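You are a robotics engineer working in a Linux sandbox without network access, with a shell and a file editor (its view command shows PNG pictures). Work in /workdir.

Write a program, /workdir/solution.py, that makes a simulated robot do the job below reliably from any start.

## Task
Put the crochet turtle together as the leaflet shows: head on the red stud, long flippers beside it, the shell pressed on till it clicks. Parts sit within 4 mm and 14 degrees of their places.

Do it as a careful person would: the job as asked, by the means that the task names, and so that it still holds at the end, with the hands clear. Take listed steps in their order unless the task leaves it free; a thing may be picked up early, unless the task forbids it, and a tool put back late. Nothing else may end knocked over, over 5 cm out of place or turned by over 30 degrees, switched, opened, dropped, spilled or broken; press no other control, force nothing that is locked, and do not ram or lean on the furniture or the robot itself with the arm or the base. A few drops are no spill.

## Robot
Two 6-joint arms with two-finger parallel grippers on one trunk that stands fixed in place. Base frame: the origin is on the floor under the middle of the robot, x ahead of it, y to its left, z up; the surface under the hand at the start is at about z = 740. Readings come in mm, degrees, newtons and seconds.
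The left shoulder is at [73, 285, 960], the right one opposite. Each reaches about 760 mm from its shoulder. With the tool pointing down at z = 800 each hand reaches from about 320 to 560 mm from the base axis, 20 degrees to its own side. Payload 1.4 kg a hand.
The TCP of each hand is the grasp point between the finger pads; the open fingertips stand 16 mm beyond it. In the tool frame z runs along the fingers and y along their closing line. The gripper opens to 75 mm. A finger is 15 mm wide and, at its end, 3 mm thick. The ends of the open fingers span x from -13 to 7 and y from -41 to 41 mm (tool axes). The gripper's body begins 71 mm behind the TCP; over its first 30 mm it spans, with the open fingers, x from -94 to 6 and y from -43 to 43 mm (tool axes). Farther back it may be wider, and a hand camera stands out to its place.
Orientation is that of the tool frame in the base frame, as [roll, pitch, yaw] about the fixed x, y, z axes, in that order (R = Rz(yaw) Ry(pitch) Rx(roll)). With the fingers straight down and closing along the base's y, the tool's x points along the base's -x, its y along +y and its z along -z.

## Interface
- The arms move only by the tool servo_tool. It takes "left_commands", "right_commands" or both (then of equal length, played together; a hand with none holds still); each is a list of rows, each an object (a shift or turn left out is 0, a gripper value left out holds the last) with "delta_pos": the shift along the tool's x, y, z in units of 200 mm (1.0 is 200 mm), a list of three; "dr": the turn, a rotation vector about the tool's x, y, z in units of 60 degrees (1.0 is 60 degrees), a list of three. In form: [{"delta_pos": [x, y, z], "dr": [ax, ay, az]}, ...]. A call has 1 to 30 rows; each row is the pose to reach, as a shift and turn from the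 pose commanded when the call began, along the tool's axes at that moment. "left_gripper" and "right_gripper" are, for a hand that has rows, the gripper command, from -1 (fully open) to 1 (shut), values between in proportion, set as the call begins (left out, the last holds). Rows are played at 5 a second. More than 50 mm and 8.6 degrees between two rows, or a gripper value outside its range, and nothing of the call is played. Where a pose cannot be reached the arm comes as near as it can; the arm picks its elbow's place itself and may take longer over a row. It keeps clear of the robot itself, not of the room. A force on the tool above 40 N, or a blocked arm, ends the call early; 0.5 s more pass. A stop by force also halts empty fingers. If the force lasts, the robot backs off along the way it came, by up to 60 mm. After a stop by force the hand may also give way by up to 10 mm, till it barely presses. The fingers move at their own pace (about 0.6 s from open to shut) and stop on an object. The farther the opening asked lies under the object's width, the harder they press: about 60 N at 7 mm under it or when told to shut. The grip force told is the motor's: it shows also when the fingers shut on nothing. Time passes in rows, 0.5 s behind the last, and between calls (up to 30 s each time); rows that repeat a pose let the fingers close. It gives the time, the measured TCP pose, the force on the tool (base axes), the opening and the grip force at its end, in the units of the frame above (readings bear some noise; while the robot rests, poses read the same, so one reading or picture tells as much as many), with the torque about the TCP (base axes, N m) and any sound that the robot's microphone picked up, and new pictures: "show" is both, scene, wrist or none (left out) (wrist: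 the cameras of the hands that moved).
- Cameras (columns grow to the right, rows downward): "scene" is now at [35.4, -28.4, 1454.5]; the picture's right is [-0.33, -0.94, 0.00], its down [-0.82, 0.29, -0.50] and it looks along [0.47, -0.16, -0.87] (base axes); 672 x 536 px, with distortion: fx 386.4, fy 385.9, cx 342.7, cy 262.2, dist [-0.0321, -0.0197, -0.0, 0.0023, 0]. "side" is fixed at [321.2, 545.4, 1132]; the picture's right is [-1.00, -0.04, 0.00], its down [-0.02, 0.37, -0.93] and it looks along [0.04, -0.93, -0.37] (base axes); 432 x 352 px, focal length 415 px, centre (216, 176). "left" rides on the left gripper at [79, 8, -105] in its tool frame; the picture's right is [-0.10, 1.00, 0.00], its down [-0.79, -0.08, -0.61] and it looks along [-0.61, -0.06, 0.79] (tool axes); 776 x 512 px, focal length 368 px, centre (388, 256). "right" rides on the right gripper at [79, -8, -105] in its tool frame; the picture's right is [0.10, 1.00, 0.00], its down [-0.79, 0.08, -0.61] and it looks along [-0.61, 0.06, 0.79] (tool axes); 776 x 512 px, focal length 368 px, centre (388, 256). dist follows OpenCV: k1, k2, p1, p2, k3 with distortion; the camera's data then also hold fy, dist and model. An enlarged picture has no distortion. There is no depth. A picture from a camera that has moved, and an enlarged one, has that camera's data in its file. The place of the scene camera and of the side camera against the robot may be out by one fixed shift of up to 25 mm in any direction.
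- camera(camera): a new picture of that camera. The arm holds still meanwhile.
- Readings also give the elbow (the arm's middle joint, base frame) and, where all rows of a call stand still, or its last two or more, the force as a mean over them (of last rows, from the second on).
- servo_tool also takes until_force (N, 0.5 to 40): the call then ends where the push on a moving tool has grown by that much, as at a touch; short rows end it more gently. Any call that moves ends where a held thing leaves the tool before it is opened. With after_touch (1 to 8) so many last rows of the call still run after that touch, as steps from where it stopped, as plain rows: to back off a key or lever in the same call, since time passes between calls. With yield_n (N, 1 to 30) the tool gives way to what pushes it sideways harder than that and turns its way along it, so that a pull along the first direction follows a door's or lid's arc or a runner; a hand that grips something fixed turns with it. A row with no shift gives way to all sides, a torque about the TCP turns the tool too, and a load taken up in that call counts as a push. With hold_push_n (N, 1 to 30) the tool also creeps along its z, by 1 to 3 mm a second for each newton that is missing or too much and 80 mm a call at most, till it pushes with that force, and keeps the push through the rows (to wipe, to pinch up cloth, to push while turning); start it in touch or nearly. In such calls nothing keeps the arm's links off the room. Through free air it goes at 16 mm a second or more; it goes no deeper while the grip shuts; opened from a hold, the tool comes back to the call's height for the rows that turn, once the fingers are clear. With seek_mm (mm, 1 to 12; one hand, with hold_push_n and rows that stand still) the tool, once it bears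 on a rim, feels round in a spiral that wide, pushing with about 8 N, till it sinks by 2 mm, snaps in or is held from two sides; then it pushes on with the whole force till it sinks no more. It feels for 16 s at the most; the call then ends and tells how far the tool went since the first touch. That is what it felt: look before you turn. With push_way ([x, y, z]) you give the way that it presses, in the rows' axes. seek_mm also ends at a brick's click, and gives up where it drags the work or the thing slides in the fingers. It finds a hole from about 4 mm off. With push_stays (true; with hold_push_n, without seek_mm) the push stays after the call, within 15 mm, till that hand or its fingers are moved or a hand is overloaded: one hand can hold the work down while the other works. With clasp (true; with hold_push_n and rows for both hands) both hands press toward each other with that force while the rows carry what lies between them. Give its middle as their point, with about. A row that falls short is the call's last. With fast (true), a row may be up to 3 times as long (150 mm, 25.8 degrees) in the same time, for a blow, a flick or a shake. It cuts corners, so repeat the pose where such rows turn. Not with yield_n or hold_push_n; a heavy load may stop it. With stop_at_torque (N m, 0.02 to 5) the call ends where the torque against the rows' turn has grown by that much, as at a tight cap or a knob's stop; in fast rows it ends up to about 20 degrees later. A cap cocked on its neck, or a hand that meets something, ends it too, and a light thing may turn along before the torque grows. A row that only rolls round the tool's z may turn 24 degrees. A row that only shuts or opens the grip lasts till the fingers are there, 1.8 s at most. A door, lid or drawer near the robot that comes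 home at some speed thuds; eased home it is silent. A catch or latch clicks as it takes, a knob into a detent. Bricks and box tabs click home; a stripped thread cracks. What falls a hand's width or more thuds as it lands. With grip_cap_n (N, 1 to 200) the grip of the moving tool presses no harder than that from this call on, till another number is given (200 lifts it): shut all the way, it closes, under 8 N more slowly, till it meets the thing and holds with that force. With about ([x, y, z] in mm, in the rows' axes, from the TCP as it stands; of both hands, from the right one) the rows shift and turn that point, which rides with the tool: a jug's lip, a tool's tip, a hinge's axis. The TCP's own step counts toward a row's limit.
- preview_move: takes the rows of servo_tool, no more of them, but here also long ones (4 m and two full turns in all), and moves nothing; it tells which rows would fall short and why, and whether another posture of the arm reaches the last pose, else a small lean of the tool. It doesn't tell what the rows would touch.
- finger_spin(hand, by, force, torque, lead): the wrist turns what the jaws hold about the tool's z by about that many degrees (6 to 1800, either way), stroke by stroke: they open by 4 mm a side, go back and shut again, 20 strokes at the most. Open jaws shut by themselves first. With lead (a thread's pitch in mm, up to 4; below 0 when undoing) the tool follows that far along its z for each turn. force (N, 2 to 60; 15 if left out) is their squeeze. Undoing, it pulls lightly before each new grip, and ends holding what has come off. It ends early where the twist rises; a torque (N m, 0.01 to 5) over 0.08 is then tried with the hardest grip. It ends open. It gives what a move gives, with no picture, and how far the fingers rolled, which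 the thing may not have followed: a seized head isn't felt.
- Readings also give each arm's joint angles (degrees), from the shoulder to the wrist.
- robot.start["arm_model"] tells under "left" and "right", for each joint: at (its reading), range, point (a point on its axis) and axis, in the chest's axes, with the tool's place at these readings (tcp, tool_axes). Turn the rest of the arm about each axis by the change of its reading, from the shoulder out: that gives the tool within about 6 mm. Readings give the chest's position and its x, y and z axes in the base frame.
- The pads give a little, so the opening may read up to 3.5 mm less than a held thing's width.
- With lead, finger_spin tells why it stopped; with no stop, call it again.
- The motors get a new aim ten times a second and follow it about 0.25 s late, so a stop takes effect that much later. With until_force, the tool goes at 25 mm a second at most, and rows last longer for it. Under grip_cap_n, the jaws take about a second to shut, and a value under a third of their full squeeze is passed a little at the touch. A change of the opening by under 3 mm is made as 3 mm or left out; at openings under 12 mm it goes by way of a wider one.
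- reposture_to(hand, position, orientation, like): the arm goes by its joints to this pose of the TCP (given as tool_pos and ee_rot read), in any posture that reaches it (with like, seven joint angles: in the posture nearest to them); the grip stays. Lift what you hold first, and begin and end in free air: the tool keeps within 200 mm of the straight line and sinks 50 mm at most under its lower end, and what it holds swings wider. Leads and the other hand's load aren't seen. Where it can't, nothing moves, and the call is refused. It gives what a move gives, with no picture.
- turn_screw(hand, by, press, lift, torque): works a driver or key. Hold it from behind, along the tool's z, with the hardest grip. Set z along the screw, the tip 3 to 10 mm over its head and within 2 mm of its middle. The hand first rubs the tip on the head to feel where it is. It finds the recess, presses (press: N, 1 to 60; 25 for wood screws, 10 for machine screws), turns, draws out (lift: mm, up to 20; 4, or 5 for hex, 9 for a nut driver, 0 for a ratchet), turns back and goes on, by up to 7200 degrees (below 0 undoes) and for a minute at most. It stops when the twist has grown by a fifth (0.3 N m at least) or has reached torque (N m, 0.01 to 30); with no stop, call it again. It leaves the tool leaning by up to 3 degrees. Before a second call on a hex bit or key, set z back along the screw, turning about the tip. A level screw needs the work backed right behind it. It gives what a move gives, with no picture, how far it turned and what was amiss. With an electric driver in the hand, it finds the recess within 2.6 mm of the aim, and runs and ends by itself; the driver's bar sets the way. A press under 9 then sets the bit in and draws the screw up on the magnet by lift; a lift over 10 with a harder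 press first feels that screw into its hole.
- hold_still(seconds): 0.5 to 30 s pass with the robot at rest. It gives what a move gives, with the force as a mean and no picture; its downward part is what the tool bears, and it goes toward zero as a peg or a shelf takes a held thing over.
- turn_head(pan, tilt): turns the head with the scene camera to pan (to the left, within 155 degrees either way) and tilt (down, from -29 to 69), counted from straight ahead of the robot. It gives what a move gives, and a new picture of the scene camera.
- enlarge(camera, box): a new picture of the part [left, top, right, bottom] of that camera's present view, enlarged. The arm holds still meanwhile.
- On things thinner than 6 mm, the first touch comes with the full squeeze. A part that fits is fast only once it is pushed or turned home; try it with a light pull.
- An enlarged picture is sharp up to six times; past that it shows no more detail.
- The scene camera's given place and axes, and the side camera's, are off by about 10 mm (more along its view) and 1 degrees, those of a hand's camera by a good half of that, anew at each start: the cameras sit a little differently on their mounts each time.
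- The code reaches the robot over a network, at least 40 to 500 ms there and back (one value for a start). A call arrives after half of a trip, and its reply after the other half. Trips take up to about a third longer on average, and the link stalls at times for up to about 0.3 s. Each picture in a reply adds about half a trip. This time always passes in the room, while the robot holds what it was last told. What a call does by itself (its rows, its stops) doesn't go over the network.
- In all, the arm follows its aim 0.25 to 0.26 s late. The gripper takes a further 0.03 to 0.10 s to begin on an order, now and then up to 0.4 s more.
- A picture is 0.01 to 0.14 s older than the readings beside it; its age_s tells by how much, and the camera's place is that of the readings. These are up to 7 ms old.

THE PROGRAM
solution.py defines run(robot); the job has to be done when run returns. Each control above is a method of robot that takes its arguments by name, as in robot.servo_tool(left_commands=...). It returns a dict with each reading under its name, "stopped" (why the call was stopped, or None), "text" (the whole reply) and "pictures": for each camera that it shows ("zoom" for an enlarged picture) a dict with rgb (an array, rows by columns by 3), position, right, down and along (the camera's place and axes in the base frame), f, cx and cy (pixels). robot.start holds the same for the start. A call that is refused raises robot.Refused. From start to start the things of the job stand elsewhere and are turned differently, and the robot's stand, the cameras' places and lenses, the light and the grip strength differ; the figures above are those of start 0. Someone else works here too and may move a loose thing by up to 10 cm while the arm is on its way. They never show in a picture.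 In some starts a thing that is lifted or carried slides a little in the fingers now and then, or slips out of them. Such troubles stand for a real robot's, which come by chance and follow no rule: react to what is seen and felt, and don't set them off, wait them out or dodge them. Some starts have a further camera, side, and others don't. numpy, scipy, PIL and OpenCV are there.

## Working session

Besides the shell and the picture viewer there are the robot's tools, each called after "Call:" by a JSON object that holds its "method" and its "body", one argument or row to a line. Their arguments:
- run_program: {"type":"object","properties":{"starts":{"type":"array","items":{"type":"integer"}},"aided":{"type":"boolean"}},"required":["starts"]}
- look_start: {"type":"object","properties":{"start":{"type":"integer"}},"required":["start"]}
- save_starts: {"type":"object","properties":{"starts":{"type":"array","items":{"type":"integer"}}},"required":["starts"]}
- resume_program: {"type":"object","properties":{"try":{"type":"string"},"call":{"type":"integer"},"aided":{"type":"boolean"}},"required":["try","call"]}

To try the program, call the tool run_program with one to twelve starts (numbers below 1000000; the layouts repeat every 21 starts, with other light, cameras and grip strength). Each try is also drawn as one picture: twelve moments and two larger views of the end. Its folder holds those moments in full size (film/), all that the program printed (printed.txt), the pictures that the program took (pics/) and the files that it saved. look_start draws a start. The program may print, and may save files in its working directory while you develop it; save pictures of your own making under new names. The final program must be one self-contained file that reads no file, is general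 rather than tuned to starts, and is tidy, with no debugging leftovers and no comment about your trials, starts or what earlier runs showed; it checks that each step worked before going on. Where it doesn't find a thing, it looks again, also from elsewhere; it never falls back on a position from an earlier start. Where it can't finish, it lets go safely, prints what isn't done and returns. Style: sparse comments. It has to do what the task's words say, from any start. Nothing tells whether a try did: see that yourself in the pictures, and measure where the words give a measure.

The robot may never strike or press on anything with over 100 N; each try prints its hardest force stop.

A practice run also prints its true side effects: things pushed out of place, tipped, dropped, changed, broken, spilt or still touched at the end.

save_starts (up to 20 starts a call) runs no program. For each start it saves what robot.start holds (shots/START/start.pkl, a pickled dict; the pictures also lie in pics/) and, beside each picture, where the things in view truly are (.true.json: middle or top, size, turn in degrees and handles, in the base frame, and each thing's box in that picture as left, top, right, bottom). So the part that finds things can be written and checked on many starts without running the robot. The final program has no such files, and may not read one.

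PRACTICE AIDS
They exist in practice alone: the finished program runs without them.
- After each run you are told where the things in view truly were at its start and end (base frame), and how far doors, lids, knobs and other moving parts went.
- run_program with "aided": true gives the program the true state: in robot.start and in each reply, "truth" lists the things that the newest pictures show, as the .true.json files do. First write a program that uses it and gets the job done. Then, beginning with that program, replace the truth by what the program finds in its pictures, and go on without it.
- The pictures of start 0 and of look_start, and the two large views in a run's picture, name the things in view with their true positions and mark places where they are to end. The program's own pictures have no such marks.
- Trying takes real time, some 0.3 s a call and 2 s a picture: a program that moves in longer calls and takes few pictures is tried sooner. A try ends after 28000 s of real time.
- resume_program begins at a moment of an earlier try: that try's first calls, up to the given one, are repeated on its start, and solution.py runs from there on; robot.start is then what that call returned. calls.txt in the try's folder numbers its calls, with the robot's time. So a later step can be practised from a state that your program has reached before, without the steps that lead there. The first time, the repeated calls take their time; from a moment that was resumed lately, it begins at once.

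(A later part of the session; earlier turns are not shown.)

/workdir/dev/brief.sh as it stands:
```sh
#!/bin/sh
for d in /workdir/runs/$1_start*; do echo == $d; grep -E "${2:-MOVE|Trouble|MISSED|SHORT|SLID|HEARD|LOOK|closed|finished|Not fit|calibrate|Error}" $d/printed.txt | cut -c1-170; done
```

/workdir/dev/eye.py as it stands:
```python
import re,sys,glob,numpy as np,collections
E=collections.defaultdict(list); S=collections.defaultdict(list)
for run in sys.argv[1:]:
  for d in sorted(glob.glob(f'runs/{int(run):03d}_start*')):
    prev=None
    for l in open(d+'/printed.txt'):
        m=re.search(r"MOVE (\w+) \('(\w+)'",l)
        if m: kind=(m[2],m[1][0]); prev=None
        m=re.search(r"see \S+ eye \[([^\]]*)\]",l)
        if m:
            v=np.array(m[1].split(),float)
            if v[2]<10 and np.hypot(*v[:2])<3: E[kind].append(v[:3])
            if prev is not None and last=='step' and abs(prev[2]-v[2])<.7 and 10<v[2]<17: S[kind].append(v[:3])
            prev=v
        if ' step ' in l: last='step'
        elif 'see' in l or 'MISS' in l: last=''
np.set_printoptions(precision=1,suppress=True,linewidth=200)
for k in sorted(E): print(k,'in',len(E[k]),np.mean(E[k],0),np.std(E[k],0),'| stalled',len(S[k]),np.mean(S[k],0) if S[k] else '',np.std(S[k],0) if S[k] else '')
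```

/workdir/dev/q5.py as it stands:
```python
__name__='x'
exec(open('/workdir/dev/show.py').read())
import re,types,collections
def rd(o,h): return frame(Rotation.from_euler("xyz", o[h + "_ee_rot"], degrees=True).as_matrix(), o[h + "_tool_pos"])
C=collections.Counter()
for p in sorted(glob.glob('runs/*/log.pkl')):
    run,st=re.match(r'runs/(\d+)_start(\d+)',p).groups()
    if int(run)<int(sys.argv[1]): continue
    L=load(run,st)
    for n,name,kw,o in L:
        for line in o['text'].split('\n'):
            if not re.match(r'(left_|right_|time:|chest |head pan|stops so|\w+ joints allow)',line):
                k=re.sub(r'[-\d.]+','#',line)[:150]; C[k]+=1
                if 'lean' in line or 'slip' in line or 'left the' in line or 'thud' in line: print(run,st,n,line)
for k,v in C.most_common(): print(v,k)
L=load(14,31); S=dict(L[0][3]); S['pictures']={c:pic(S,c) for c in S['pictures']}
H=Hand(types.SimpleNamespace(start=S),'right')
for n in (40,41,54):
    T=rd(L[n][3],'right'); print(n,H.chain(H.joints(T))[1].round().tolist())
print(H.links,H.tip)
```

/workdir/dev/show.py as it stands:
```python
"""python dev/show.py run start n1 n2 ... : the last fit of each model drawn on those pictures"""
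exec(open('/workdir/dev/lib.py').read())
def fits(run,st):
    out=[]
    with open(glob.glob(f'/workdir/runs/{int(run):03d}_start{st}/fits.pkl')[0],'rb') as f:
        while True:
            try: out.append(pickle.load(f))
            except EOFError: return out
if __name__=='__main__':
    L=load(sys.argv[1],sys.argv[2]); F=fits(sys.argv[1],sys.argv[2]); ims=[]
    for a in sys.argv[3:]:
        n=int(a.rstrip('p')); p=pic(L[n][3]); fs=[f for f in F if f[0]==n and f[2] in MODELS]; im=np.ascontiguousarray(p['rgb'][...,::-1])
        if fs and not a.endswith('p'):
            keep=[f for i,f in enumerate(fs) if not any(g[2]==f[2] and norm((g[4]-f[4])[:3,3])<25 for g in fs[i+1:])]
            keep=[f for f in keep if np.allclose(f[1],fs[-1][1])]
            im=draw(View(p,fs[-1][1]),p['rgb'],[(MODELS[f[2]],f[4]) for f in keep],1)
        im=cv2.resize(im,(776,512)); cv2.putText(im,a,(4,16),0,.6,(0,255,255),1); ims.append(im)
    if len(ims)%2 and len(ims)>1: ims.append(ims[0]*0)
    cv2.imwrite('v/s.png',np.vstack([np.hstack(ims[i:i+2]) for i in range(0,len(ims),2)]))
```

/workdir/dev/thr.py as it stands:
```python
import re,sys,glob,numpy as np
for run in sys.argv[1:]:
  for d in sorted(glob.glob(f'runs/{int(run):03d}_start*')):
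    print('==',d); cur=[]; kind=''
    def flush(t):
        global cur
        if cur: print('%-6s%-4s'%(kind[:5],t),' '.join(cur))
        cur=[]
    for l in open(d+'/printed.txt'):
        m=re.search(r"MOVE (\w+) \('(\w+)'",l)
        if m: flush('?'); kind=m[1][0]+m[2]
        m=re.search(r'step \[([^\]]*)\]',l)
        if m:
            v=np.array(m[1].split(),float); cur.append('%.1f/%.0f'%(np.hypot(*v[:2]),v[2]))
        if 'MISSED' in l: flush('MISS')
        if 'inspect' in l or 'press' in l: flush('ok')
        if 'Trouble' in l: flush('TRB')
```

Call:
{"method": "run_program", "body": {
  "starts": [41,42,45,49,50,51]
}}

```text
start 41: the program ran to its end; ended at 674 s after 461 calls; force stops 0; side effects: none; picture: runs/016_start41/film.png
truly, at the start (base frame, mm): turtle belly middle [472.0, -140.0, 757.0], turned 25.0 degrees; turtle head middle [335.0, -232.0, 758.0], turned 95.0 degrees; turtle tail middle [479.0, 128.0, 748.0], turned 159.0 degrees; long flipper middle [326.0, 166.0, 749.0], turned 108.0 degrees; short flipper middle [414.0, 26.0, 750.0], turned 87.0 degrees; long flipper middle [292.0, -357.0, 749.0], turned -69.0 degrees; short flipper middle [320.0, -99.0, 750.0], turned -161.0 degrees; turtle shell middle [480.0, -355.0, 770.0], turned -51.0 degrees; skein middle [365.0, 415.0, 753.0], turned -60.0 degrees; skein middle [445.0, 415.0, 753.0], turned -20.0 degrees; leaflet middle [689.0, 230.0, 873.0], turned -90.0 degrees; skein middle [525.0, 415.0, 753.0], turned 20.0 degrees; teal kit box right front ear middle [304.0, 510.0, 741.0], turned to -0.0 degrees (shut 90.0, open 0.0); leaflet middle [689.0, -230.0, 873.0], turned -90.0 degrees
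truly, at the end (base frame, mm): turtle belly middle [388.0, -118.0, 757.0], turned 145.0 degrees; turtle head middle [329.0, -77.0, 759.0], turned 145.0 degrees; turtle tail middle [443.0, -157.0, 748.0], turned -35.0 degrees; long flipper middle [387.0, -38.0, 749.0], turned 91.0 degrees; short flipper middle [395.0, -185.0, 750.0], turned -84.0 degrees; long flipper middle [313.0, -145.0, 749.0], turned -161.0 degrees; short flipper middle [452.0, -101.0, 750.0], turned 14.0 degrees; turtle shell middle [388.0, -118.0, 792.0], turned -20.0 degrees; skein middle [365.0, 415.0, 753.0], turned -60.0 degrees; skein middle [445.0, 415.0, 753.0], turned -20.0 degrees; skein middle [525.0, 415.0, 753.0], turned 20.0 degrees; teal kit box right front ear middle [304.0, 510.0, 741.0], turned to -0.0 degrees (shut 90.0, open 0.0); teal kit box right side middle [399.0, 510.0, 741.0], turned to 0.0 degrees (shut 90.0, open 0.0)
truly, parts that move: teal kit box right front ear turns from 90 (shut) to 0 (open) degrees: -0 at the start, -0 to -0 on the way, -0 at the end; teal kit box right side turns from 90 (shut) to 0 (open) degrees: 0 at the start, 0 to 0 on the way, 0 at the end; teal kit box right back ear turns from 90 (shut) to 0 (open) degrees: 0 at the start, 0 to 0 on the way, 0 at the end; teal kit box right lid wing turns from 90 (shut) to 0 (open) degrees: 0 at the start, 0 to 0 on the way, 0 at the end
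0.5, -0.3]
[434]    load 0.57 [ 0.2  0.  -0.  -0.1 -0.5  0.2] 26.6
[434]   shell 0.65 belly [-0.3  0.1  0.1  0.   0.  -0.1] rel [  -0.3   -1.8   41.1   -2.    -0.4 -115.4]
[434]    step [ 1.7  1.3 41. ] [-1.2 -1.1 -1.6] [1.0, -0.1, 0.3]
[436]    load 0.58 [-0.1  0.   0.   0.2  0.4 -0.1] 26.6
[436]   shell 0.68 belly [-0.1  0.1  0.2 -0.1  0.   0. ] rel [   1.7    1.9   37.4   -1.    -0.1 -115.6]
[436]    step [-2.1 -0.7 37.4] [ 0.3 -0.6  1.3] [2.4, 2.1, 0.5]
[438]    load 0.56 [-0.   0.   0.   0.   0.1  0. ] 26.6
[438]   shell 0.67 belly [ 0.1  0.1 -0.1  0.1 -0.  -0. ] rel [   1.3    1.    37.9   -1.1   -0.1 -115.5]
[438]    step [-1.3 -0.1 37.9] [ 1.6 -0.3  0.4] [-2.4, -0.7, -0.8]
[440]    load 0.56 [ 0.3  0.1 -0.2 -0.  -0.8  0.2] 26.6
[440]   shell 0.63 belly [-0.3  0.5 -0.1  0.  -0.  -0.1] rel [  -0.    -1.7   38.2   -2.2   -0.8 -115.3]
[440]    step [ 1.4  1.3 38.2] [ 0.9 -0.7 -0.4] [-2.0, -0.1, 0.0]
[442]    load 0.54 [-0.3 -0.   0.2  0.   0.8 -0.2] 26.6
[442]   shell 0.68 belly [-0.1 -0.4 -0.  -0.   0.  -0. ] rel [   0.4   -0.7   37.7   -1.3   -0.3 -115.5]
[442]    step [ 0.4  0.8 37.7] [-0.2 -2.  -0.2] [1.1, 1.0, 0.1]
[444]    load 0.55 [-0.   0.   0.  -0.  -0.  -0.1] 26.6
[444]   shell 0.67 belly [-0.3  0.3  0.1 -0.  -0.  -0. ] rel [   0.8    0.2   35.6   -1.3   -0.3 -115.6]
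[444]    step [-0.5  0.3 35.6] [ 0.1 -1.9 -0.9] [1.6, 1.4, -0.4]
[446]    load 0.52 [ 0.1  0.  -0.1  0.  -0.1 -0.1] 26.6
[446]   shell 0.67 belly [-0.2  0.2 -0.2 -0.   0.   0. ] rel [   0.3   -0.8   34.6   -1.6   -0.5 -115.8]
[446]    step [ 0.5  0.8 34.6] [-0.2 -2.3 -2.5] [-0.1, 0.6, 0.4]
[448]    load 0.54 [-0.1 -0.   0.   0.1  0.1 -0. ] 26.6
[448]   shell 0.67 belly [-0.4  0.   0.1 -0.   0.  -0.1] rel [   0.7    0.9   31.7   -1.4   -0.4 -115.7]
[448]    step [-0.8 -0.4 31.7] [ 0.2 -1.7 -2.5] [0.6, 0.0, 0.0]
[450]    load 0.57 [ 0.  0. -0. -0. -0. -0.] 26.6
[450]   shell 0.69 belly [ 0.3  0.  -0.2  0.   0.1 -0. ] rel [   0.1    0.6   28.    -1.2   -0.3 -115.7]
[450]    step [-0.2 -0.5 28. ] [ 0.5 -1.5 -1.4] [-1.2, -1.0, -0.2]
[451]   press [ 0.   0.  25.2] [0.2, -1.3, 0.2] False
[452]   press [ 0.  -0.1 24.4] [-0.6, -0.2, 1.5] False
[453]   press [-0.1  0.1 23.9] [-0.1, 0.4, 5.1] False
[454]   press [-0.1  0.1 23.1] [1.4, -0.3, 6.4] False
[455]   press [ 0.  -0.3 22.8] [1.1, 1.7, 9.0] False
[456] HEARD snap
[456]   press [ 0.3  1.1 21.6] [1.1, 0.9, 12.4] True
[460]  closed 0.59 0.70 [   0.6    0.9   23.2   -0.4    0.1 -115.1]
[460]  travel right 1 0 30
The turtle is finished.

start 42: the program ran to its end; ended at 690 s after 539 calls; force stops 0; side effects: none; picture: runs/016_start42/film.png
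truly, at the start (base frame, mm): turtle belly middle [493.0, -253.0, 757.0], turned 90.0 degrees; turtle head middle [359.0, -263.0, 758.0], turned -155.0 degrees; turtle tail middle [456.0, -30.0, 748.0], turned -171.0 degrees; long flipper middle [350.0, 76.0, 749.0], turned 91.0 degrees; short flipper middle [419.0, -106.0, 750.0], turned 22.0 degrees; long flipper middle [333.0, -392.0, 749.0], turned -114.0 degrees; short flipper middle [317.0, -88.0, 750.0], turned 46.0 degrees; turtle shell middle [546.0, -454.0, 770.0], turned 151.0 degrees
truly, at the end (base frame, mm): turtle belly middle [360.0, 69.0, 757.0], turned 88.0 degrees; turtle head middle [363.0, 141.0, 759.0], turned 87.0 degrees; turtle tail middle [359.0, 1.0, 748.0], turned -91.0 degrees; long flipper middle [299.0, 121.0, 749.0], turned 139.0 degrees; short flipper middle [411.0, 25.0, 750.0], turned -41.0 degrees; long flipper middle [426.0, 115.0, 749.0], turned 36.0 degrees; short flipper middle [308.0, 28.0, 750.0], turned -143.0 degrees; turtle shell middle [360.0, 69.0, 792.0], turned 31.0 degrees; skein middle [415.0, 415.0, 753.0], turned -60.0 degrees; skein middle [495.0, 415.0, 753.0], turned -20.0 degrees; teal kit box right front ear middle [354.0, 510.0, 741.0], turned to -0.0 degrees (shut 90.0, open 0.0)
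truly, parts that move: teal kit box right front ear turns from 90 (shut) to 0 (open) degrees: -0 at the start, -0 to -0 on the way, -0 at the end; teal kit box right side turns from 90 (shut) to 0 (open) degrees: 0 at the start, 0 to 0 on the way, 0 at the end; teal kit box right back ear turns from 90 (shut) to 0 (open) degrees: 0 at the start, 0 to 0 on the way, 0 at the end; teal kit box right lid wing turns from 90 (shut) to 0 (open) degrees: 0 at the start, 0 to 0 on the way, 0 at the end
.  -0.   0.1] 26.2
[505]   shell 0.78 belly [ 0.3 -0.3  0.4 -0.2 -0.1  0. ] rel [ -1.2   1.8  36.7   0.2   0.8 152.8]
[505]    step [-1.6 -1.3 36.7] [ 0.4 -0.2  0.9] [9.8, 8.8, -1.0]
[507]    load 0.59 [ 0.   0.  -0.   0.1  0.   0.1] 26.2
[507]   shell 0.74 belly [-0.4  0.  -0.5  0.1  0.1 -0.1] rel [ -0.    0.5  38.3  -0.3   1.1 152.9]
[507]    step [-0.1 -0.1 38.3] [ 0.8  0.5 -0.7] [-1.0, -1.8, 0.2]
[509]    load 0.6 [-0.   0.  -0.   0.   0.   0.1] 26.2
[509]   shell 0.73 belly [ 0.3 -0.2 -0.2 -0.  -0.   0. ] rel [  0.6   0.   37.9  -0.6   1.3 152.9]
[509]    step [ 0.4  0.5 37.9] [ 0.3 -0.2 -2.9] [0.0, -0.8, -1.0]
[511]    load 0.59 [-0.  -0.   0.  -0.1 -0.1  0. ] 26.2
[511]   shell 0.72 belly [-0.4  0.1  0.1  0.  -0.   0. ] rel [  1.3  -0.5  35.7  -0.7   1.3 152.9]
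[511]    step [ 0.9  1.1 35.7] [-0.4 -0.8 -3.6] [0.7, 0.9, 0.2]
[513]    load 0.59 [ 0.   0.   0.1  0.1 -0.   0.1] 26.2
[513]   shell 0.75 belly [-0.7 -1.   0.1 -0.  -0.  -0. ] rel [ -0.4   1.1  32.1  -0.3   1.2 153. ]
[513]    step [-0.7 -0.5 32.2] [-0.8  0.1 -0.6] [3.4, 4.8, 0.2]
[515]    load 0.59 [-0.   0.  -0.1  0.  -0.   0. ] 26.2
[515]   shell 0.72 belly [ 0.9  1.3 -0.4 -0.   0.   0.1] rel [ -0.    0.8  32.   -0.3   1.2 153. ]
[515]    step [-0.4 -0.1 32. ] [ 0.9 -0.6 -2.9] [-1.9, -1.7, 0.5]
[517]    load 0.62 [-0.  -0.  -0.   0.   0.   0.1] 26.2
[517]   shell 0.72 belly [-0.1 -0.4 -0.1 -0.  -0.  -0. ] rel [  0.6   0.1  31.   -0.5   1.3 153.1]
[517]    step [ 0.3  0.5 31. ] [ 0.3 -0.9 -4.6] [-0.3, -0.4, 0.6]
[518]   press [-0.3  0.8 27.1] [5.9, 4.5, 1.0] False
[519]   press [ 0.6 -0.1 24.4] [1.6, 0.5, 1.2] False
[520]   press [-0.2  0.8 24. ] [1.0, 0.7, 3.6] False
[521]   press [-0.3  0.7 23.4] [-1.1, 0.3, 5.3] False
[522]   press [-0.6  1.1 23.1] [1.5, 1.8, 6.6] False
[523]   press [-0.7  1.1 22.9] [1.2, 0.5, 9.0] False
[524]   press [-0.6  1.  22.4] [2.7, 2.4, 12.5] False
[525]   press [-0.6  1.2 22.1] [0.9, 1.1, 13.8] False
[526]   press [-0.7  1.2 21.7] [2.5, 2.0, 14.7] False
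[527]   press [-0.4  1.1 21.8] [3.3, 2.2, 19.1] False
[528]   press [-0.8  1.5 21.3] [-3.1, -3.5, 17.8] False
[529]   press [-0.9  1.9 20.9] [-2.8, -4.0, 20.3] False
[530]   press [-1.   2.  20.7] [0.1, -0.7, 22.2] False
[531]   press [-1.1  2.3 20.3] [1.3, 0.0, 24.5] False
[532]   press [-1.2  2.5 19.8] [1.0, -0.3, 25.8] False
[533] HEARD snap
[533]   press [-0.9  2.6 18.7] [-0.1, -2.1, 28.1] True
[537]  closed 0.61 0.58 [ -1.1   0.6  23.   -0.8  -0.2 144.7]
[537]  travel right 1 0 31
The turtle is finished.

start 45: the program ran to its end; ended at 525 s after 396 calls; force stops 0; side effects: none; picture: runs/016_start45/film.png
truly, at the start (base frame, mm): turtle belly middle [421.0, -79.0, 757.0], turned -28.0 degrees; turtle head middle [262.0, -284.0, 758.0], turned 148.0 degrees; turtle tail middle [496.0, 88.0, 748.0], turned -152.0 degrees; long flipper middle [277.0, 176.0, 749.0], turned -143.0 degrees; short flipper middle [391.0, 72.0, 750.0], turned -84.0 degrees; long flipper middle [280.0, -176.0, 749.0], turned -132.0 degrees; short flipper middle [284.0, -37.0, 750.0], turned 25.0 degrees; turtle shell middle [481.0, -351.0, 770.0], turned 179.0 degrees
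truly, at the end (base frame, mm): turtle belly middle [378.0, -117.0, 757.0], turned -29.0 degrees; turtle head middle [441.0, -151.0, 759.0], turned -27.0 degrees; turtle tail middle [319.0, -84.0, 748.0], turned 151.0 degrees; long flipper middle [450.0, -83.0, 749.0], turned 25.0 degrees; short flipper middle [315.0, -142.0, 750.0], turned -159.0 degrees; long flipper middle [389.0, -196.0, 749.0], turned -82.0 degrees; short flipper middle [365.0, -52.0, 750.0], turned 102.0 degrees; turtle shell middle [378.0, -117.0, 792.0], turned -151.0 degrees; skein middle [365.0, 515.0, 753.0], turned -60.0 degrees
truly, parts that move: teal kit box right front ear turns from 90 (shut) to 0 (open) degrees: -0 at the start, -0 to -0 on the way, -0 at the end
] [-0.3, 1.1, 0.6]
[360]  gripped 27.1 [-0.3 -0.2  0.2  0.  -0.  -0.1]
[362]    load 0.69 [-0.1 -0.2 -0.3  0.   0.2  0. ] 26.9
[362]  travel right 5 0 30
[365]    load 0.57 [ 0.2  0.1 -0.4  0.2 -0.  -0.2] 26.9
[365]   shell 0.83 belly [ 0.3  0.1  0.4 -0.  -0.1 -0.1] rel [-2.4 -1.9 53.1 -0.2  0.5 58.6]
[371]    load 0.52 [-0.1  0.1  0.1  0.2  0.1 -0.1] 26.9
[371]   shell 0.81 belly [-0.3 -0.4 -0.3 -0.   0.   0. ] rel [-0.4  1.2 43.6  0.3 -0.6 58.4]
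[373]    load 0.53 [ 0.4  0.1 -0.   0.5 -1.1  0.1] 26.9
[373]   shell 0.80 belly [ 0.5 -0.   0.   0.  -0.  -0.1] rel [ 0.1  2.3 43.4  1.4 -1.6 58.5]
[373]    step [ 1.4  1.8 43.4] [-1.2 -1.  -2.6] [0.3, 0.5, 0.1]
[375]    load 0.53 [-0.4 -0.   0.  -0.4  1.1 -0. ] 26.9
[375]   shell 0.81 belly [ 1.2 -0.5  0.1  0.  -0.1 -0.1] rel [-1.1  0.2 40.4  0.3 -0.6 58.5]
[375]    step [-0.7  0.5 40.4] [-1.9 -1.1 -2.4] [-0.3, 0.2, 0.2]
[377]    load 0.55 [ 0.  -0.  -0.  -0.  -0.  -0.2] 26.9
[377]   shell 0.76 belly [-0.2 -0.1 -0.2 -0.   0.  -0. ] rel [-1.6 -0.7 37.6  0.2 -0.6 58.3]
[377]    step [-1.6 -0.  37.6] [-0.2 -1.1 -2.2] [1.2, 0.3, 0.6]
[379]    load 0.55 [-0.   0.   0.  -0.  -0.  -0.2] 26.9
[379]   shell 0.80 belly [ 0.2 -0.1  0.2  0.  -0.   0. ] rel [-1.1 -1.1 36.3  0.2 -0.5 58.1]
[379]    step [-1.4 -0.6 36.3] [ 0.9 -0.4 -1.6] [-2.4, -0.2, -1.0]
[381]    load 0.53 [-0.  -0.  -0.   0.   0.  -0.2] 26.9
[381]   shell 0.80 belly [-0.2  0.  -0.  -0.1  0.   0. ] rel [ 0.7  0.6 35.4  0.3 -0.6 57.9]
[381]    step [ 1.   0.  35.4] [ 0.1 -0.5 -1.2] [-2.2, -1.1, -1.4]
[383]    load 0.54 [-0. -0.  0.  0.  0. -0.] 26.9
[383]   shell 0.79 belly [-0.   0.3 -0.   0.  -0.  -0. ] rel [ 0.6  0.4 34.2  0.2 -0.4 57.9]
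[383]    step [ 0.9 -0.1 34.2] [-1.  -0.7 -2.7] [-0.2, 0.4, 0.3]
[385]    load 0.53 [-0.  -0.   0.  -0.   0.  -0.1] 26.9
[385]   shell 0.79 belly [-0.8  0.2 -0.1  0.   0.1  0. ] rel [ 0.4  0.  32.7  0.2 -0.4 57.7]
[385]    step [ 0.5 -0.3 32.7] [-1.  -0.9 -3.9] [-0.1, 0.2, 0.7]
[387]    load 0.52 [-0.   0.   0.  -0.1 -0.  -0. ] 26.9
[387]   shell 0.76 belly [ 0.1  0.1 -0.1 -0.  -0.   0.1] rel [ 0.4  0.1 29.8  0.2 -0.5 57.7]
[387]    step [ 0.5 -0.2 29.8] [-1.7 -0.7 -3.7] [0.5, -0.1, -0.3]
[388]   press [-0.1  0.4 26. ] [-0.4, -0.6, 0.0] False
[389]   press [ 0.3  0.3 24.3] [-0.6, -0.6, 2.3] False
[390]   press [ 0.2 -0.4 23.4] [0.8, 0.7, 4.6] False
[391] HEARD snap
[391]   press [-0.  -1.  22.9] [3.1, 2.2, 7.1] True
[395]  closed 0.61 0.74 [-0.1 -0.5 23.6 -0.   0.2 59.1]
[395]  travel right 1 0 30
The turtle is finished.

start 49: the program ran to its end; ended at 647 s after 439 calls; force stops 0; side effects: none; picture: runs/016_start49/film.png
truly, at the start (base frame, mm): turtle belly middle [533.0, -202.0, 757.0], turned -88.0 degrees; turtle head middle [366.0, -393.0, 758.0], turned -66.0 degrees; turtle tail middle [593.0, -86.0, 748.0], turned -165.0 degrees; long flipper middle [550.0, 29.0, 749.0], turned 95.0 degrees; short flipper middle [489.0, -36.0, 750.0], turned 85.0 degrees; long flipper middle [387.0, -241.0, 749.0], turned 65.0 degrees; short flipper middle [366.0, -93.0, 750.0], turned 10.0 degrees; turtle shell middle [596.0, -429.0, 770.0], turned -63.0 degrees
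truly, at the end (base frame, mm): turtle belly middle [384.0, 35.0, 757.0], turned 79.0 degrees; turtle head middle [397.0, 104.0, 759.0], turned 80.0 degrees; turtle tail middle [372.0, -32.0, 748.0], turned -100.0 degrees; long flipper middle [456.0, 68.0, 749.0], turned 25.0 degrees; short flipper middle [326.0, 2.0, 750.0], turned -151.0 degrees; long flipper middle [329.0, 92.0, 749.0], turned 134.0 degrees; short flipper middle [427.0, -17.0, 751.0], turned -51.0 degrees; turtle shell middle [384.0, 35.0, 792.0], turned 37.0 degrees; skein middle [465.0, 415.0, 753.0], turned -60.0 degrees; skein middle [545.0, 415.0, 753.0], turned -20.0 degrees; teal kit box right front ear middle [404.0, 510.0, 741.0], turned to -0.0 degrees (shut 90.0, open 0.0)
truly, parts that move: teal kit box right front ear turns from 90 (shut) to 0 (open) degrees: -0 at the start, -0 to -0 on the way, -0 at the end; teal kit box right side turns from 90 (shut) to 0 (open) degrees: 0 at the start, 0 to 0 on the way, 0 at the end; teal kit box right back ear turns from 90 (shut) to 0 (open) degrees: 0 at the start, 0 to 0 on the way, 0 at the end; teal kit box wall top turns from 90 (shut) to 0 (open) degrees: -0 at the start, -0 to -0 on the way, -0 at the end; teal kit box right lid wing turns from 90 (shut) to 0 (open) degrees: 0 at the start, 0 to 0 on the way, 0 at the end; teal kit box inner wall turns from 90 (shut) to 0 (open) degrees: -0 at the start, -0 to -0 on the way, -0 at the end
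   0.5 -0.3  0.5  5.8] z 0.5 tilt 0.6
[401]  sight right shell 0.71 [ 0.3 -0.3 -0.7  0.1 -0.  -0.4] z -0.3 tilt 0.6
[404]  at grasp [ 0.9 -0.3  0.3 -0.3  0.1 -0.1] [-9.6, -2.7, 1.4]
[405]  gripped 26.9 [ 0.4 -0.   0.8 -0.3  0.2  0.1]
[407]    load 0.68 [-0.4  0.1 -0.2 -0.1  0.4  0.2] 26.9
[407]  travel right 2 0 15
[411]    load 0.59 [ 0.2  0.2 -0.4  0.2 -0.6 -0.2] 26.9
[411]   shell 0.82 belly [ 0.6 -0.3  0.7 -0.2 -0.2 -0. ] rel [-0.3 -0.5 56.8  0.1 -0.4 20.5]
[414]    load 0.56 [ 0.1  0.  -0.   0.2 -0.3 -0.2] 26.9
[414]   shell 0.81 belly [-0.2 -0.1 -0.2 -0.   0.  -0. ] rel [ 1.2  0.9 45.1  0.5  0.1 20.6]
[416]    load 0.59 [-0.   0.   0.   0.1  0.1 -0.2] 26.9
[416]   shell 0.79 belly [ 0.  -0.2  0.1 -0.  -0.  -0. ] rel [ 1.5  0.7 43.3  0.5  0.2 20.4]
[416]    step [-0.4  1.3 43.3] [ 0.2 -1.3 -1. ] [0.4, 0.3, 0.9]
[418]    load 0.55 [-0.1  0.   0.2  0.3  0.2  0.1] 26.9
[418]   shell 0.83 belly [ 0.1 -0.4 -0.1 -0.  -0.1 -0. ] rel [-0.2  1.7 38.7  0.9  0.7 20.5]
[418]    step [-1.7 -0.2 38.7] [ 1.2 -1.4  1.1] [0.1, 1.0, 1.7]
[420]    load 0.56 [ 0.1 -0.  -0.2 -0.3 -0.2 -0. ] 26.9
[420]   shell 0.80 belly [-1.1 -1.3 -0.  -0.  -0.  -0.2] rel [-0.1  1.6 38.4  0.7  0.4 20.5]
[420]    step [-1.6 -0.1 38.4] [1.9 0.1 0.7] [0.5, 0.2, -0.2]
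[422]    load 0.57 [-0.2 -0.1  0.1 -0.2  0.5 -0. ] 26.9
[422]   shell 0.79 belly [ 0.1  0.3 -0.   0.  -0.  -0.1] rel [-0.3  0.3 37.1  0.4  1.  20.7]
[422]    step [-0.4 -0.5 37.1] [2.6 0.2 1.6] [-2.4, -2.6, -0.4]
[424]    load 0.58 [-0.  -0.   0.   0.1  0.  -0.1] 26.9
[424]   shell 0.80 belly [ 0.2 -0.1 -0.1 -0.   0.  -0. ] rel [ 0.2  0.1 34.6  0.5  1.1 20.5]
[424]    step [-0.  -0.1 34.6] [ 2.4 -0.1  1.4] [-1.6, -2.4, -0.7]
[426]    load 0.56 [-0.   0.  -0.  -0.1  0.  -0. ] 26.9
[426]   shell 0.79 belly [-0.   0.2  0.1 -0.  -0.   0.1] rel [ 0.6 -0.4 33.2  0.5  1.  20.5]
[426]    step [ 0.5  0.2 33.2] [ 2.1 -0.2 -0.1] [-1.6, -0.8, 0.0]
[428]    load 0.57 [ 0.   0.   0.   0.  -0.  -0.2] 26.9
[428]   shell 0.73 belly [ 0.4  0.2 -0.1  0.1 -0.1 -0. ] rel [ 0.4 -0.5 30.6  0.4  1.2 20.3]
[428]    step [ 0.6 -0.1 30.6] [ 1.6 -0.6 -0.2] [0.9, -0.1, 0.5]
[429]   press [ 0.3 -0.4 26.4] [-1.5, -1.4, 0.7] False
[430]   press [ 0.2  0.2 23.7] [0.3, 0.1, 1.2] False
[431]   press [ 0.4  0.2 22.6] [2.0, 2.4, 4.4] False
[432]   press [ 0.6 -0.  22.3] [2.0, 3.9, 4.9] False
[433] HEARD snap
[433]   press [ 0.7 -0.3 21.9] [2.5, 3.5, 8.1] True
[437]  closed 0.65 0.62 [-0.2 -0.8 23.5  0.9  0.7 27.4]
[437]  travel right 1 0 30
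The turtle is finished.

start 50: the program ran to its end; ended at 592 s after 421 calls; force stops 0; side effects: none; picture: runs/016_start50/film.png
truly, at the start (base frame, mm): turtle belly middle [550.0, -88.0, 757.0], turned -84.0 degrees; turtle head middle [348.0, -232.0, 758.0], turned -149.0 degrees; turtle tail middle [431.0, -120.0, 748.0], turned -113.0 degrees; long flipper middle [291.0, 47.0, 749.0], turned 60.0 degrees; short flipper middle [458.0, 9.0, 750.0], turned -1.0 degrees; long flipper middle [402.0, -393.0, 749.0], turned -137.0 degrees; short flipper middle [386.0, 17.0, 750.0], turned 90.0 degrees; turtle shell middle [535.0, -242.0, 770.0], turned -173.0 degrees
truly, at the end (base frame, mm): turtle belly middle [372.0, -134.0, 757.0], turned -39.0 degrees; turtle head middle [428.0, -179.0, 759.0], turned -38.0 degrees; turtle tail middle [320.0, -91.0, 748.0], turned 141.0 degrees; long flipper middle [449.0, -114.0, 749.0], turned 14.0 degrees; short flipper middle [306.0, -146.0, 750.0], turned -169.0 degrees; long flipper middle [368.0, -214.0, 749.0], turned -93.0 degrees; short flipper middle [371.0, -67.0, 750.0], turned 90.0 degrees; turtle shell middle [372.0, -134.0, 792.0], turned 116.0 degrees; skein middle [415.0, 515.0, 753.0], turned -60.0 degrees
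.7  0.7 -0.4  0. ]
[383]  inspect ('tail', 180) 0.62 0.85 [-0.   0.3  0.4  0.7 -0.2  0.3]
[383]  travel right 1 0 12
[385]  sight right shell 0.71 [ 4.1 -2.3  1.4 -0.   0.1  5.6] z 1.4 tilt 0.1
[387]  sight right shell 0.66 [ 0.1 -0.4 -0.7 -0.  -0.  -0.3] z 0.6 tilt 0.1
[389]  at grasp [-0.1 -0.3 -0.5  0.2 -0.1 -0.1] [-0.2, 0.0, 0.0]
[390]  gripped 26.8 [-0.   0.4 -0.  -0.  -0.1 -0.1]
[392]    load 0.62 [-0.3 -0.  -0.2 -0.  -0.2  0.1] 26.8
[392]  travel right 5 0 28
[395]    load 0.57 [-0.   0.2 -0.3 -0.   0.   0.1] 26.8
[395]   shell 0.79 belly [ 0.3 -0.   0.  -0.1  0.   0.1] rel [  0.2  -0.9  54.1  -0.3   0.2 -30.1]
[399]    load 0.56 [ 0.   0.   0.  -0.1 -0.   0.1] 26.8
[399]   shell 0.80 belly [-0.1  0.2 -0.   0.1 -0.  -0.1] rel [ -0.4  -0.6  43.6   0.8   0.1 -30.4]
[401]    load 0.55 [-0.  -0.   0.   0.   0.   0.3] 26.8
[401]   shell 0.75 belly [ 0.1 -0.2 -0.2  0.  -0.   0. ] rel [  0.2   0.8  42.6   1.1   0.1 -30.2]
[401]    step [ 0.7  0.7 42.6] [-0.4 -0.3 -1.5] [0.2, -0.2, 0.5]
[403]    load 0.55 [-0.   0.   0.   0.   0.   0.2] 26.8
[403]   shell 0.79 belly [ 0.3  0.   0.1  0.1 -0.  -0.1] rel [ -0.1   0.2  40.3   1.1   0.1 -29.9]
[403]    step [ 0.1  0.4 40.3] [-0.6 -0.5 -2.1] [-0.3, 0.3, -0.1]
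[405]    load 0.55 [ 0.  -0.   0.   0.  -0.   0.1] 26.8
[405]   shell 0.79 belly [ 0.5 -0.3 -0.2  0.  -0.1 -0. ] rel [  0.1   0.7  37.7   1.2   0.1 -29.9]
[405]    step [ 0.5  0.6 37.7] [-1.2 -0.5 -2. ] [0.7, 0.1, 0.6]
[407]    load 0.55 [ 0.  -0.   0.  -0.1  0.  -0. ] 26.8
[407]   shell 0.79 belly [-0.1  0.2  0.2  0.  -0.   0. ] rel [ -0.4  -0.5  35.1   1.    0.2 -29.9]
[407]    step [-0.6 -0.  35.1] [-0.8 -0.7 -2.4] [0.3, -1.2, 0.4]
[409]    load 0.52 [ 0.  -0.  -0.   0.1 -0.   0.1] 26.8
[409]   shell 0.81 belly [ 0.5 -0.5 -0.  -0.   0.  -0.1] rel [ -0.1  -0.   32.3   1.1   0.1 -29.8]
[409]    step [-0.1  0.2 32.3] [-0.7 -0.2 -2.4] [-0.5, -0.3, 1.4]
[411]    load 0.55 [ 0.  -0.   0.1 -0.1 -0.   0. ] 26.8
[411]   shell 0.79 belly [-0.2  0.3 -0.1  0.  -0.  -0. ] rel [ -0.1  -0.   29.3   1.    0.  -29.8]
[411]    step [-0.1  0.1 29.3] [-0.7 -0.7 -2. ] [1.0, 0.4, 0.0]
[412]   press [-0.6 -0.  25.1] [-0.6, -1.0, 0.1] False
[413]   press [-0.6  0.2 24.5] [-1.2, 0.2, 1.9] False
[414]   press [-0.5 -0.2 23.4] [-0.2, 0.3, 5.9] False
[415]   press [-0.6 -0.2 23.1] [-0.8, 0.3, 8.1] False
[416] HEARD snap
[416]   press [-0.3  0.3 22.6] [1.3, 0.7, 8.3] True
[420]  closed 0.59 0.79 [ -0.1  -1.   23.4   0.1   0.3 -29.8]
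[420]  travel right 1 0 28
The turtle is finished.

start 51: the program ran to its end; ended at 772 s after 467 calls; force stops 0; side effects: none; picture: runs/016_start51/film.png
truly, at the start (base frame, mm): turtle belly middle [501.0, -103.0, 757.0], turned -123.0 degrees; turtle head middle [322.0, -242.0, 758.0], turned -91.0 degrees; turtle tail middle [403.0, -252.0, 748.0], turned 174.0 degrees; long flipper middle [400.0, 49.0, 749.0], turned 169.0 degrees; short flipper middle [537.0, 45.0, 750.0], turned 88.0 degrees; long flipper middle [356.0, -358.0, 749.0], turned 77.0 degrees; short flipper middle [316.0, -63.0, 750.0], turned 0.0 degrees; turtle shell middle [533.0, -343.0, 770.0], turned -101.0 degrees
truly, at the end (base frame, mm): turtle belly middle [386.0, 35.0, 757.0], turned 76.0 degrees; turtle head middle [403.0, 104.0, 759.0], turned 76.0 degrees; turtle tail middle [371.0, -31.0, 748.0], turned -103.0 degrees; long flipper middle [460.0, 65.0, 749.0], turned 21.0 degrees; short flipper middle [426.0, -18.0, 750.0], turned -53.0 degrees; long flipper middle [335.0, 96.0, 749.0], turned 129.0 degrees; short flipper middle [326.0, 6.0, 750.0], turned -154.0 degrees; turtle shell middle [386.0, 35.0, 792.0], turned -51.0 degrees; skein middle [415.0, 465.0, 753.0], turned -60.0 degrees
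truly, parts that move: teal kit box right side turns from 90 (shut) to 0 (open) degrees: 0 at the start, 0 to 0 on the way, 0 at the end; teal kit box right front ear turns from 90 (shut) to 0 (open) degrees: -0 at the start, -0 to -0 on the way, -0 at the end
7 belly [ 0.5 -0.1 -0.1  0.1 -0.2 -0. ] rel [ -0.7   2.4  53.6   0.6   0.3 -25.6]
[438]    load 0.53 [ 0.  -0.1  0.  -0.1 -0.  -0.3] 27.1
[438]   shell 0.74 belly [-0.4  0.7 -0.6 -0.   0.1  0. ] rel [  0.7  -0.1  44.6  -0.6   0.5 -25.5]
[440]    load 0.52 [-0.  -0.   0.  -0.1 -0.  -0.1] 27.1
[440]   shell 0.81 belly [ 0.3 -0.5  0.1  0.  -0.  -0. ] rel [  2.1  -0.8  43.3  -0.8   0.3 -25.7]
[440]    step [ 1.4  1.2 43.3] [-1.7 -1.1 -1.6] [0.0, -0.4, 0.2]
[442]    load 0.5 [ 0.  -0.1  0.  -0.3  0.  -0.1] 27.1
[442]   shell 0.75 belly [-0.1 -0.2  0.2 -0.  -0.1 -0. ] rel [ -1.4   0.7  37.4  -0.9   0.8 -25.8]
[442]    step [-1.  -1.7 37.4] [-1.1  0.2  1.5] [1.8, 0.7, 0.0]
[444]    load 0.51 [-0.  -0.   0.1 -0.1 -0.1 -0.1] 27.1
[444]   shell 0.77 belly [-0.1  0.2 -0.1  0.   0.1 -0. ] rel [  1.3  -0.5  38.2  -1.2   0.4 -25.9]
[444]    step [ 0.9  0.5 38.2] [-1.5 -0.   0.2] [-0.9, -2.2, -0.5]
[446]    load 0.51 [ 0.  -0.   0.  -0.   0.   0.1] 27.1
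[446]   shell 0.74 belly [ 0.4  0.1  0.  -0.  -0.1  0.1] rel [  0.3   0.1  37.   -1.1   0.6 -25.7]
[446]    step [ 0.  -0.3 37. ] [-1.6 -0.2  0.9] [0.6, 0.7, 0.0]
[448]    load 0.53 [ 0.   0.1 -0.   0.3 -0.1 -0.2] 27.1
[448]   shell 0.76 belly [-0.2 -0.  -0.1  0.   0.1 -0. ] rel [  1.4   0.4  36.2  -0.9   0.3 -25.9]
[448]    step [ 0.1  0.8 36.3] [-1.7 -0.6 -1.1] [0.7, 0.4, -0.6]
[450]    load 0.54 [ 0.  -0.1  0.  -0.1 -0.1  0.1] 27.1
[450]   shell 0.75 belly [-0.5 -0.1  0.1 -0.   0.1  0. ] rel [  0.2   0.7  32.7  -1.1   0.4 -25.8]
[450]    step [-0.6 -0.1 32.7] [-1.1 -0.3 -0.3] [1.7, 0.5, -0.9]
[452]    load 0.51 [ 0.   0.   0.   0.  -0.  -0.1] 27.1
[452]   shell 0.77 belly [-0.  -0.  -0.2 -0.  -0.1 -0.1] rel [  0.8   0.4  32.1  -1.1   0.2 -25.9]
[452]    step [-0.1  0.4 32.2] [-0.9 -0.5 -2.4] [-0.1, -0.4, 0.3]
[454]    load 0.53 [ 0.  -0.1  0.  -0.1 -0.   0. ] 27.1
[454]   shell 0.75 belly [-0.3 -0.8  0.2  0.   0.  -0. ] rel [  0.4   0.5  29.2  -1.1   0.3 -25.8]
[454]    step [-0.4  0.1 29.2] [-1.2 -0.3 -2.4] [0.2, 0.8, 0.7]
[455]   press [-0.2  0.4 25.3] [-0.2, -0.4, 0.9] False
[456]   press [-0.3  0.2 23.6] [0.6, -0.6, 3.1] False
[457]   press [ 0.9 -0.3 23.1] [1.4, 3.3, 7.2] False
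[458]   press [-0.3  0.7 22.8] [2.1, 3.7, 6.2] False
[459]   press [-0.5  0.9 22.4] [1.8, 1.9, 7.8] False
[460]   press [-0.1  0.5 21.9] [2.0, 1.0, 9.4] False
[461] HEARD snap
[461]   press [-0.1 -0.4 21.2] [1.7, 3.0, 13.1] True
[465]  closed 0.63 0.64 [ -0.5  -0.2  23.8  -0.4   0.2 -20.1]
[465]  travel right 1 0 33
The turtle is finished.
```

```bash
cd /workdir; dev/brief.sh 016 'Trouble|MISSED|SHORT|SLID|HEARD|LOOK|closed|finished|Not fit|Error'; python dev/thr.py 16; python dev/eye.py 16; python dev/q5.py 16 | cut -c1-250
```

```text
== /workdir/runs/016_start41
Trouble: the belly isn't where it was seen
[162]  MISSED
[456] HEARD snap
[460]  closed 0.59 0.70 [   0.6    0.9   23.2   -0.4    0.1 -115.1]
The turtle is finished.
== /workdir/runs/016_start42
Trouble: the long flipper isn't where it was seen
[302]  MISSED
[356]  MISSED
[453]  MISSED
[533] HEARD snap
[537]  closed 0.61 0.58 [ -1.1   0.6  23.   -0.8  -0.2 144.7]
The turtle is finished.
== /workdir/runs/016_start45
Trouble: the long flipper isn't where it was seen
[391] HEARD snap
[395]  closed 0.61 0.74 [-0.1 -0.5 23.6 -0.   0.2 59.1]
The turtle is finished.
== /workdir/runs/016_start49
Trouble: the long flipper isn't where it was seen
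[433] HEARD snap
[437]  closed 0.65 0.62 [-0.2 -0.8 23.5  0.9  0.7 27.4]
The turtle is finished.
== /workdir/runs/016_start50
[206]  MISSED
[416] HEARD snap
[420]  closed 0.59 0.79 [ -0.1  -1.   23.4   0.1   0.3 -29.8]
The turtle is finished.
== /workdir/runs/016_start51
Trouble: the short flipper isn't where it was seen
[461] HEARD snap
[465]  closed 0.63 0.64 [ -0.5  -0.2  23.8  -0.4   0.2 -20.1]
The turtle is finished.
== runs/016_start41
rhead ok   1.0/20 0.6/17 0.8/15 0.6/12 0.5/10 0.2/6
llong MISS 0.9/19 0.9/17 0.7/15 0.9/13 0.8/11 0.9/11
llong ok   1.3/22 1.5/22 0.6/19 0.2/16 1.1/16 0.6/13 0.6/12 0.7/9 0.6/7
rlong ok   0.3/18 0.7/14 1.1/11 0.1/9 0.2/10 0.7/5
rshor ok   1.4/18 1.9/18 1.2/16 0.8/16 0.6/14 0.1/11 0.4/7
rshor ok   1.2/20 0.7/17 0.4/15 0.5/12 0.4/10 0.4/7
rtail ok   0.6/19 0.8/16 1.1/14 1.0/14 1.1/14 1.2/14 1.3/11 1.6/7
rshel ok   0.4/42 2.1/41 2.2/37 1.3/38 1.9/38 0.9/38 0.6/36 0.9/35 0.9/32 0.5/28
== runs/016_start42
lhead ok   0.9/18 0.3/16 0.5/13 0.6/10 1.1/7
rlong ok   0.4/23 0.7/21 1.0/18 1.4/14 0.1/15 0.6/12 1.0/10 0.9/8
llong ok   1.3/17 1.1/17 0.2/16 1.0/13 1.7/11 0.7/8
lshor MISS 1.2/19 1.4/17 1.4/16 0.9/16 0.8/16 1.1/15 1.1/15 1.2/14
lshor ok   0.9/19 1.0/17 0.8/16 1.1/15 0.5/14 0.6/14 1.6/12 1.9/11 1.6/8
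rshor MISS 1.1/22 1.6/22 1.8/20
rshor ok   0.7/22 2.1/20 2.6/14 1.7/15 1.7/15 1.4/14 1.4/12 1.1/12 0.2/8
ltail MISS 0.6/19 1.4/17 2.3/14 0.9/15 1.0/15 1.4/14 1.3/14 1.1/14 0.9/14
ltail ok   1.1/21 0.6/17 0.2/14 0.5/11 1.2/8
rshel ok   0.4/44 1.4/41 2.1/37 0.1/38 0.6/38 1.4/36 0.9/32 0.4/32 0.6/31
== runs/016_start45
rhead ok   0.7/21 0.5/18 0.6/17 0.4/13 0.3/12 0.3/10 0.6/7
rlong ok   1.6/18 0.7/14 0.4/13 0.6/11 0.7/8
rlong ok   0.9/17 0.7/14 0.9/12 0.7/9 0.8/7
rshor ok   1.0/18 0.8/15 0.4/12 0.6/10 0.6/8
lshor ok   0.4/20 0.6/17 0.6/15 0.1/13 0.6/11 0.4/7
rtail ok   0.4/18 0.3/15 1.8/13 0.5/13 0.6/11 0.5/8
rshel ok   2.3/43 0.9/40 1.6/38 1.5/36 1.0/35 0.9/34 0.6/33 0.5/30
== runs/016_start49
lhead ok   1.8/22 1.3/19 0.4/18 0.4/15 1.2/11 1.0/9 0.8/7
rlong ok   0.4/22 1.5/21 0.6/18 0.8/17 1.0/12 0.6/10 0.8/7
llong ok   1.2/20 0.5/18 0.9/16 0.5/14 0.8/11 0.6/9 0.4/6
lshor ok   0.5/19 0.7/17 2.0/16 0.2/14 0.6/13 0.9/12 0.8/9
rshor ok   1.1/20 1.5/17 2.1/16 1.1/14 1.0/14 0.8/13 0.5/11 0.9/7
ltail ok   1.1/20 0.9/16 1.3/13 0.9/11 0.8/11 0.7/3
rshel ok   1.4/43 1.7/39 1.6/38 0.6/37 0.1/35 0.5/33 0.6/31
== runs/016_start50
rhead ok   0.8/17 0.7/14 0.7/13 0.8/13 0.6/10 0.9/6
rlong ok   0.7/17 0.7/15 0.8/13 0.9/10 0.7/7
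rlong MISS 1.0/18 1.9/18 0.9/17 0.6/14 0.4/11 0.6/11 0.5/11 0.6/11 0.4/11
rlong ok   1.8/21 1.3/18 0.7/17 0.3/15 0.5/12 0.6/10 0.6/10 0.2/10 0.8/4
rshor ok   1.0/21 1.1/19 0.8/17 0.7/15 0.9/12 0.9/9 0.9/6
lshor ok   0.6/19 0.9/16 0.5/14 1.2/14 1.0/12 1.1/10 1.2/9 0.8/5
rtail ok   0.8/16 0.4/14 1.0/12 0.7/9 0.4/6
rshel ok   1.0/43 0.4/40 0.8/38 0.6/35 0.2/32 0.1/29
== runs/016_start51
lhead ok   1.4/18 0.8/17 0.6/15 0.4/13 0.5/11 0.5/9 0.6/7
rlong ok   0.9/19 1.6/17 1.0/15 1.0/15 1.2/12 0.8/9 0.1/6
llong ok   0.6/18 0.6/14 0.9/14 0.2/11 0.9/10 0.1/5
lshor ok   2.3/20 1.6/16 1.8/15 0.9/14 2.0/14 1.3/12 1.2/11 1.1/10 0.9/7
rshor ok   1.9/18 1.7/14 0.8/15 1.5/14 0.7/11 0.3/11 0.5/7
ltail ok   1.1/18 1.2/17 1.1/16 1.0/16 0.4/16 0.5/15 0.1/13 0.1/13 0.4/8
rshel ok   1.8/43 2.0/37 1.0/38 0.3/37 0.8/36 0.6/33 0.4/32 0.4/29
('head', 'l') in 6 [-0.6  0.3  8.2] [0.7 0.6 1.3] | stalled 0  
('head', 'r') in 3 [-1.5  0.   6.5] [0.3 0.1 0.3] | stalled 1 [-1.7 -0.5 13. ] [0. 0. 0.]
('long', 'l') in 7 [-0.9  0.3  8. ] [0.2 0.5 1.5] | stalled 2 [-1.4  1.4 14.8] [0.6 0.  1.1]
('long', 'r') in 14 [-0.7 -0.2  7.8] [0.4 0.5 1.8] | stalled 6 [-1.1  0.1 11.5] [0.6 0.2 1.4]
('short', 'l') in 8 [-1.7  0.1  8.1] [0.5 0.3 1.5] | stalled 11 [-1.6  0.1 15.1] [0.3 1.1 1.1]
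('short', 'r') in 10 [-1.1 -0.3  8. ] [0.4 0.4 1.1] | stalled 6 [-0.6 -0.1 13.8] [0.9 0.6 1.8]
('tail', 'l') in 3 [-1.5 -0.1  6.7] [0.2 0.5 2.3] | stalled 10 [-0.6 -0.4 14.2] [0.9 0.7 1.6]
('tail', 'r') in 4 [-1.2  0.2  7.4] [0.8 0.4 1.1] | stalled 3 [ 0.1  0.  14.3] [0.1 0.  0.2]
965 # times; it has an f, cx and cy of its own
6 heard: snap
40 [[60.0, -300.0, 960.0], [75.0, -314.0, 960.0], [116.0, -352.0, 1218.0], [242.0, -468.0, 1033.0], [242.0, -468.0, 959.0], [242.0, -468.0, 959.0]]
41 [[60.0, -300.0, 960.0], [75.0, -314.0, 960.0], [130.0, -365.0, 1213.0], [243.0, -468.0, 1013.0], [242.0, -467.0, 938.0], [242.0, -467.0, 938.0]]
54 [[60.0, -300.0, 960.0], [76.0, -311.0, 960.0], [112.0, -335.0, 1221.0], [227.0, -412.0, 1010.0], [237.0, -419.0, 937.0], [237.0, -419.0, 937.0]]
(np.float64(263.9461687541609), np.float64(252.29122061617602), np.float64(74.04526163250416)) [ 44.   -0.  166.3]
```

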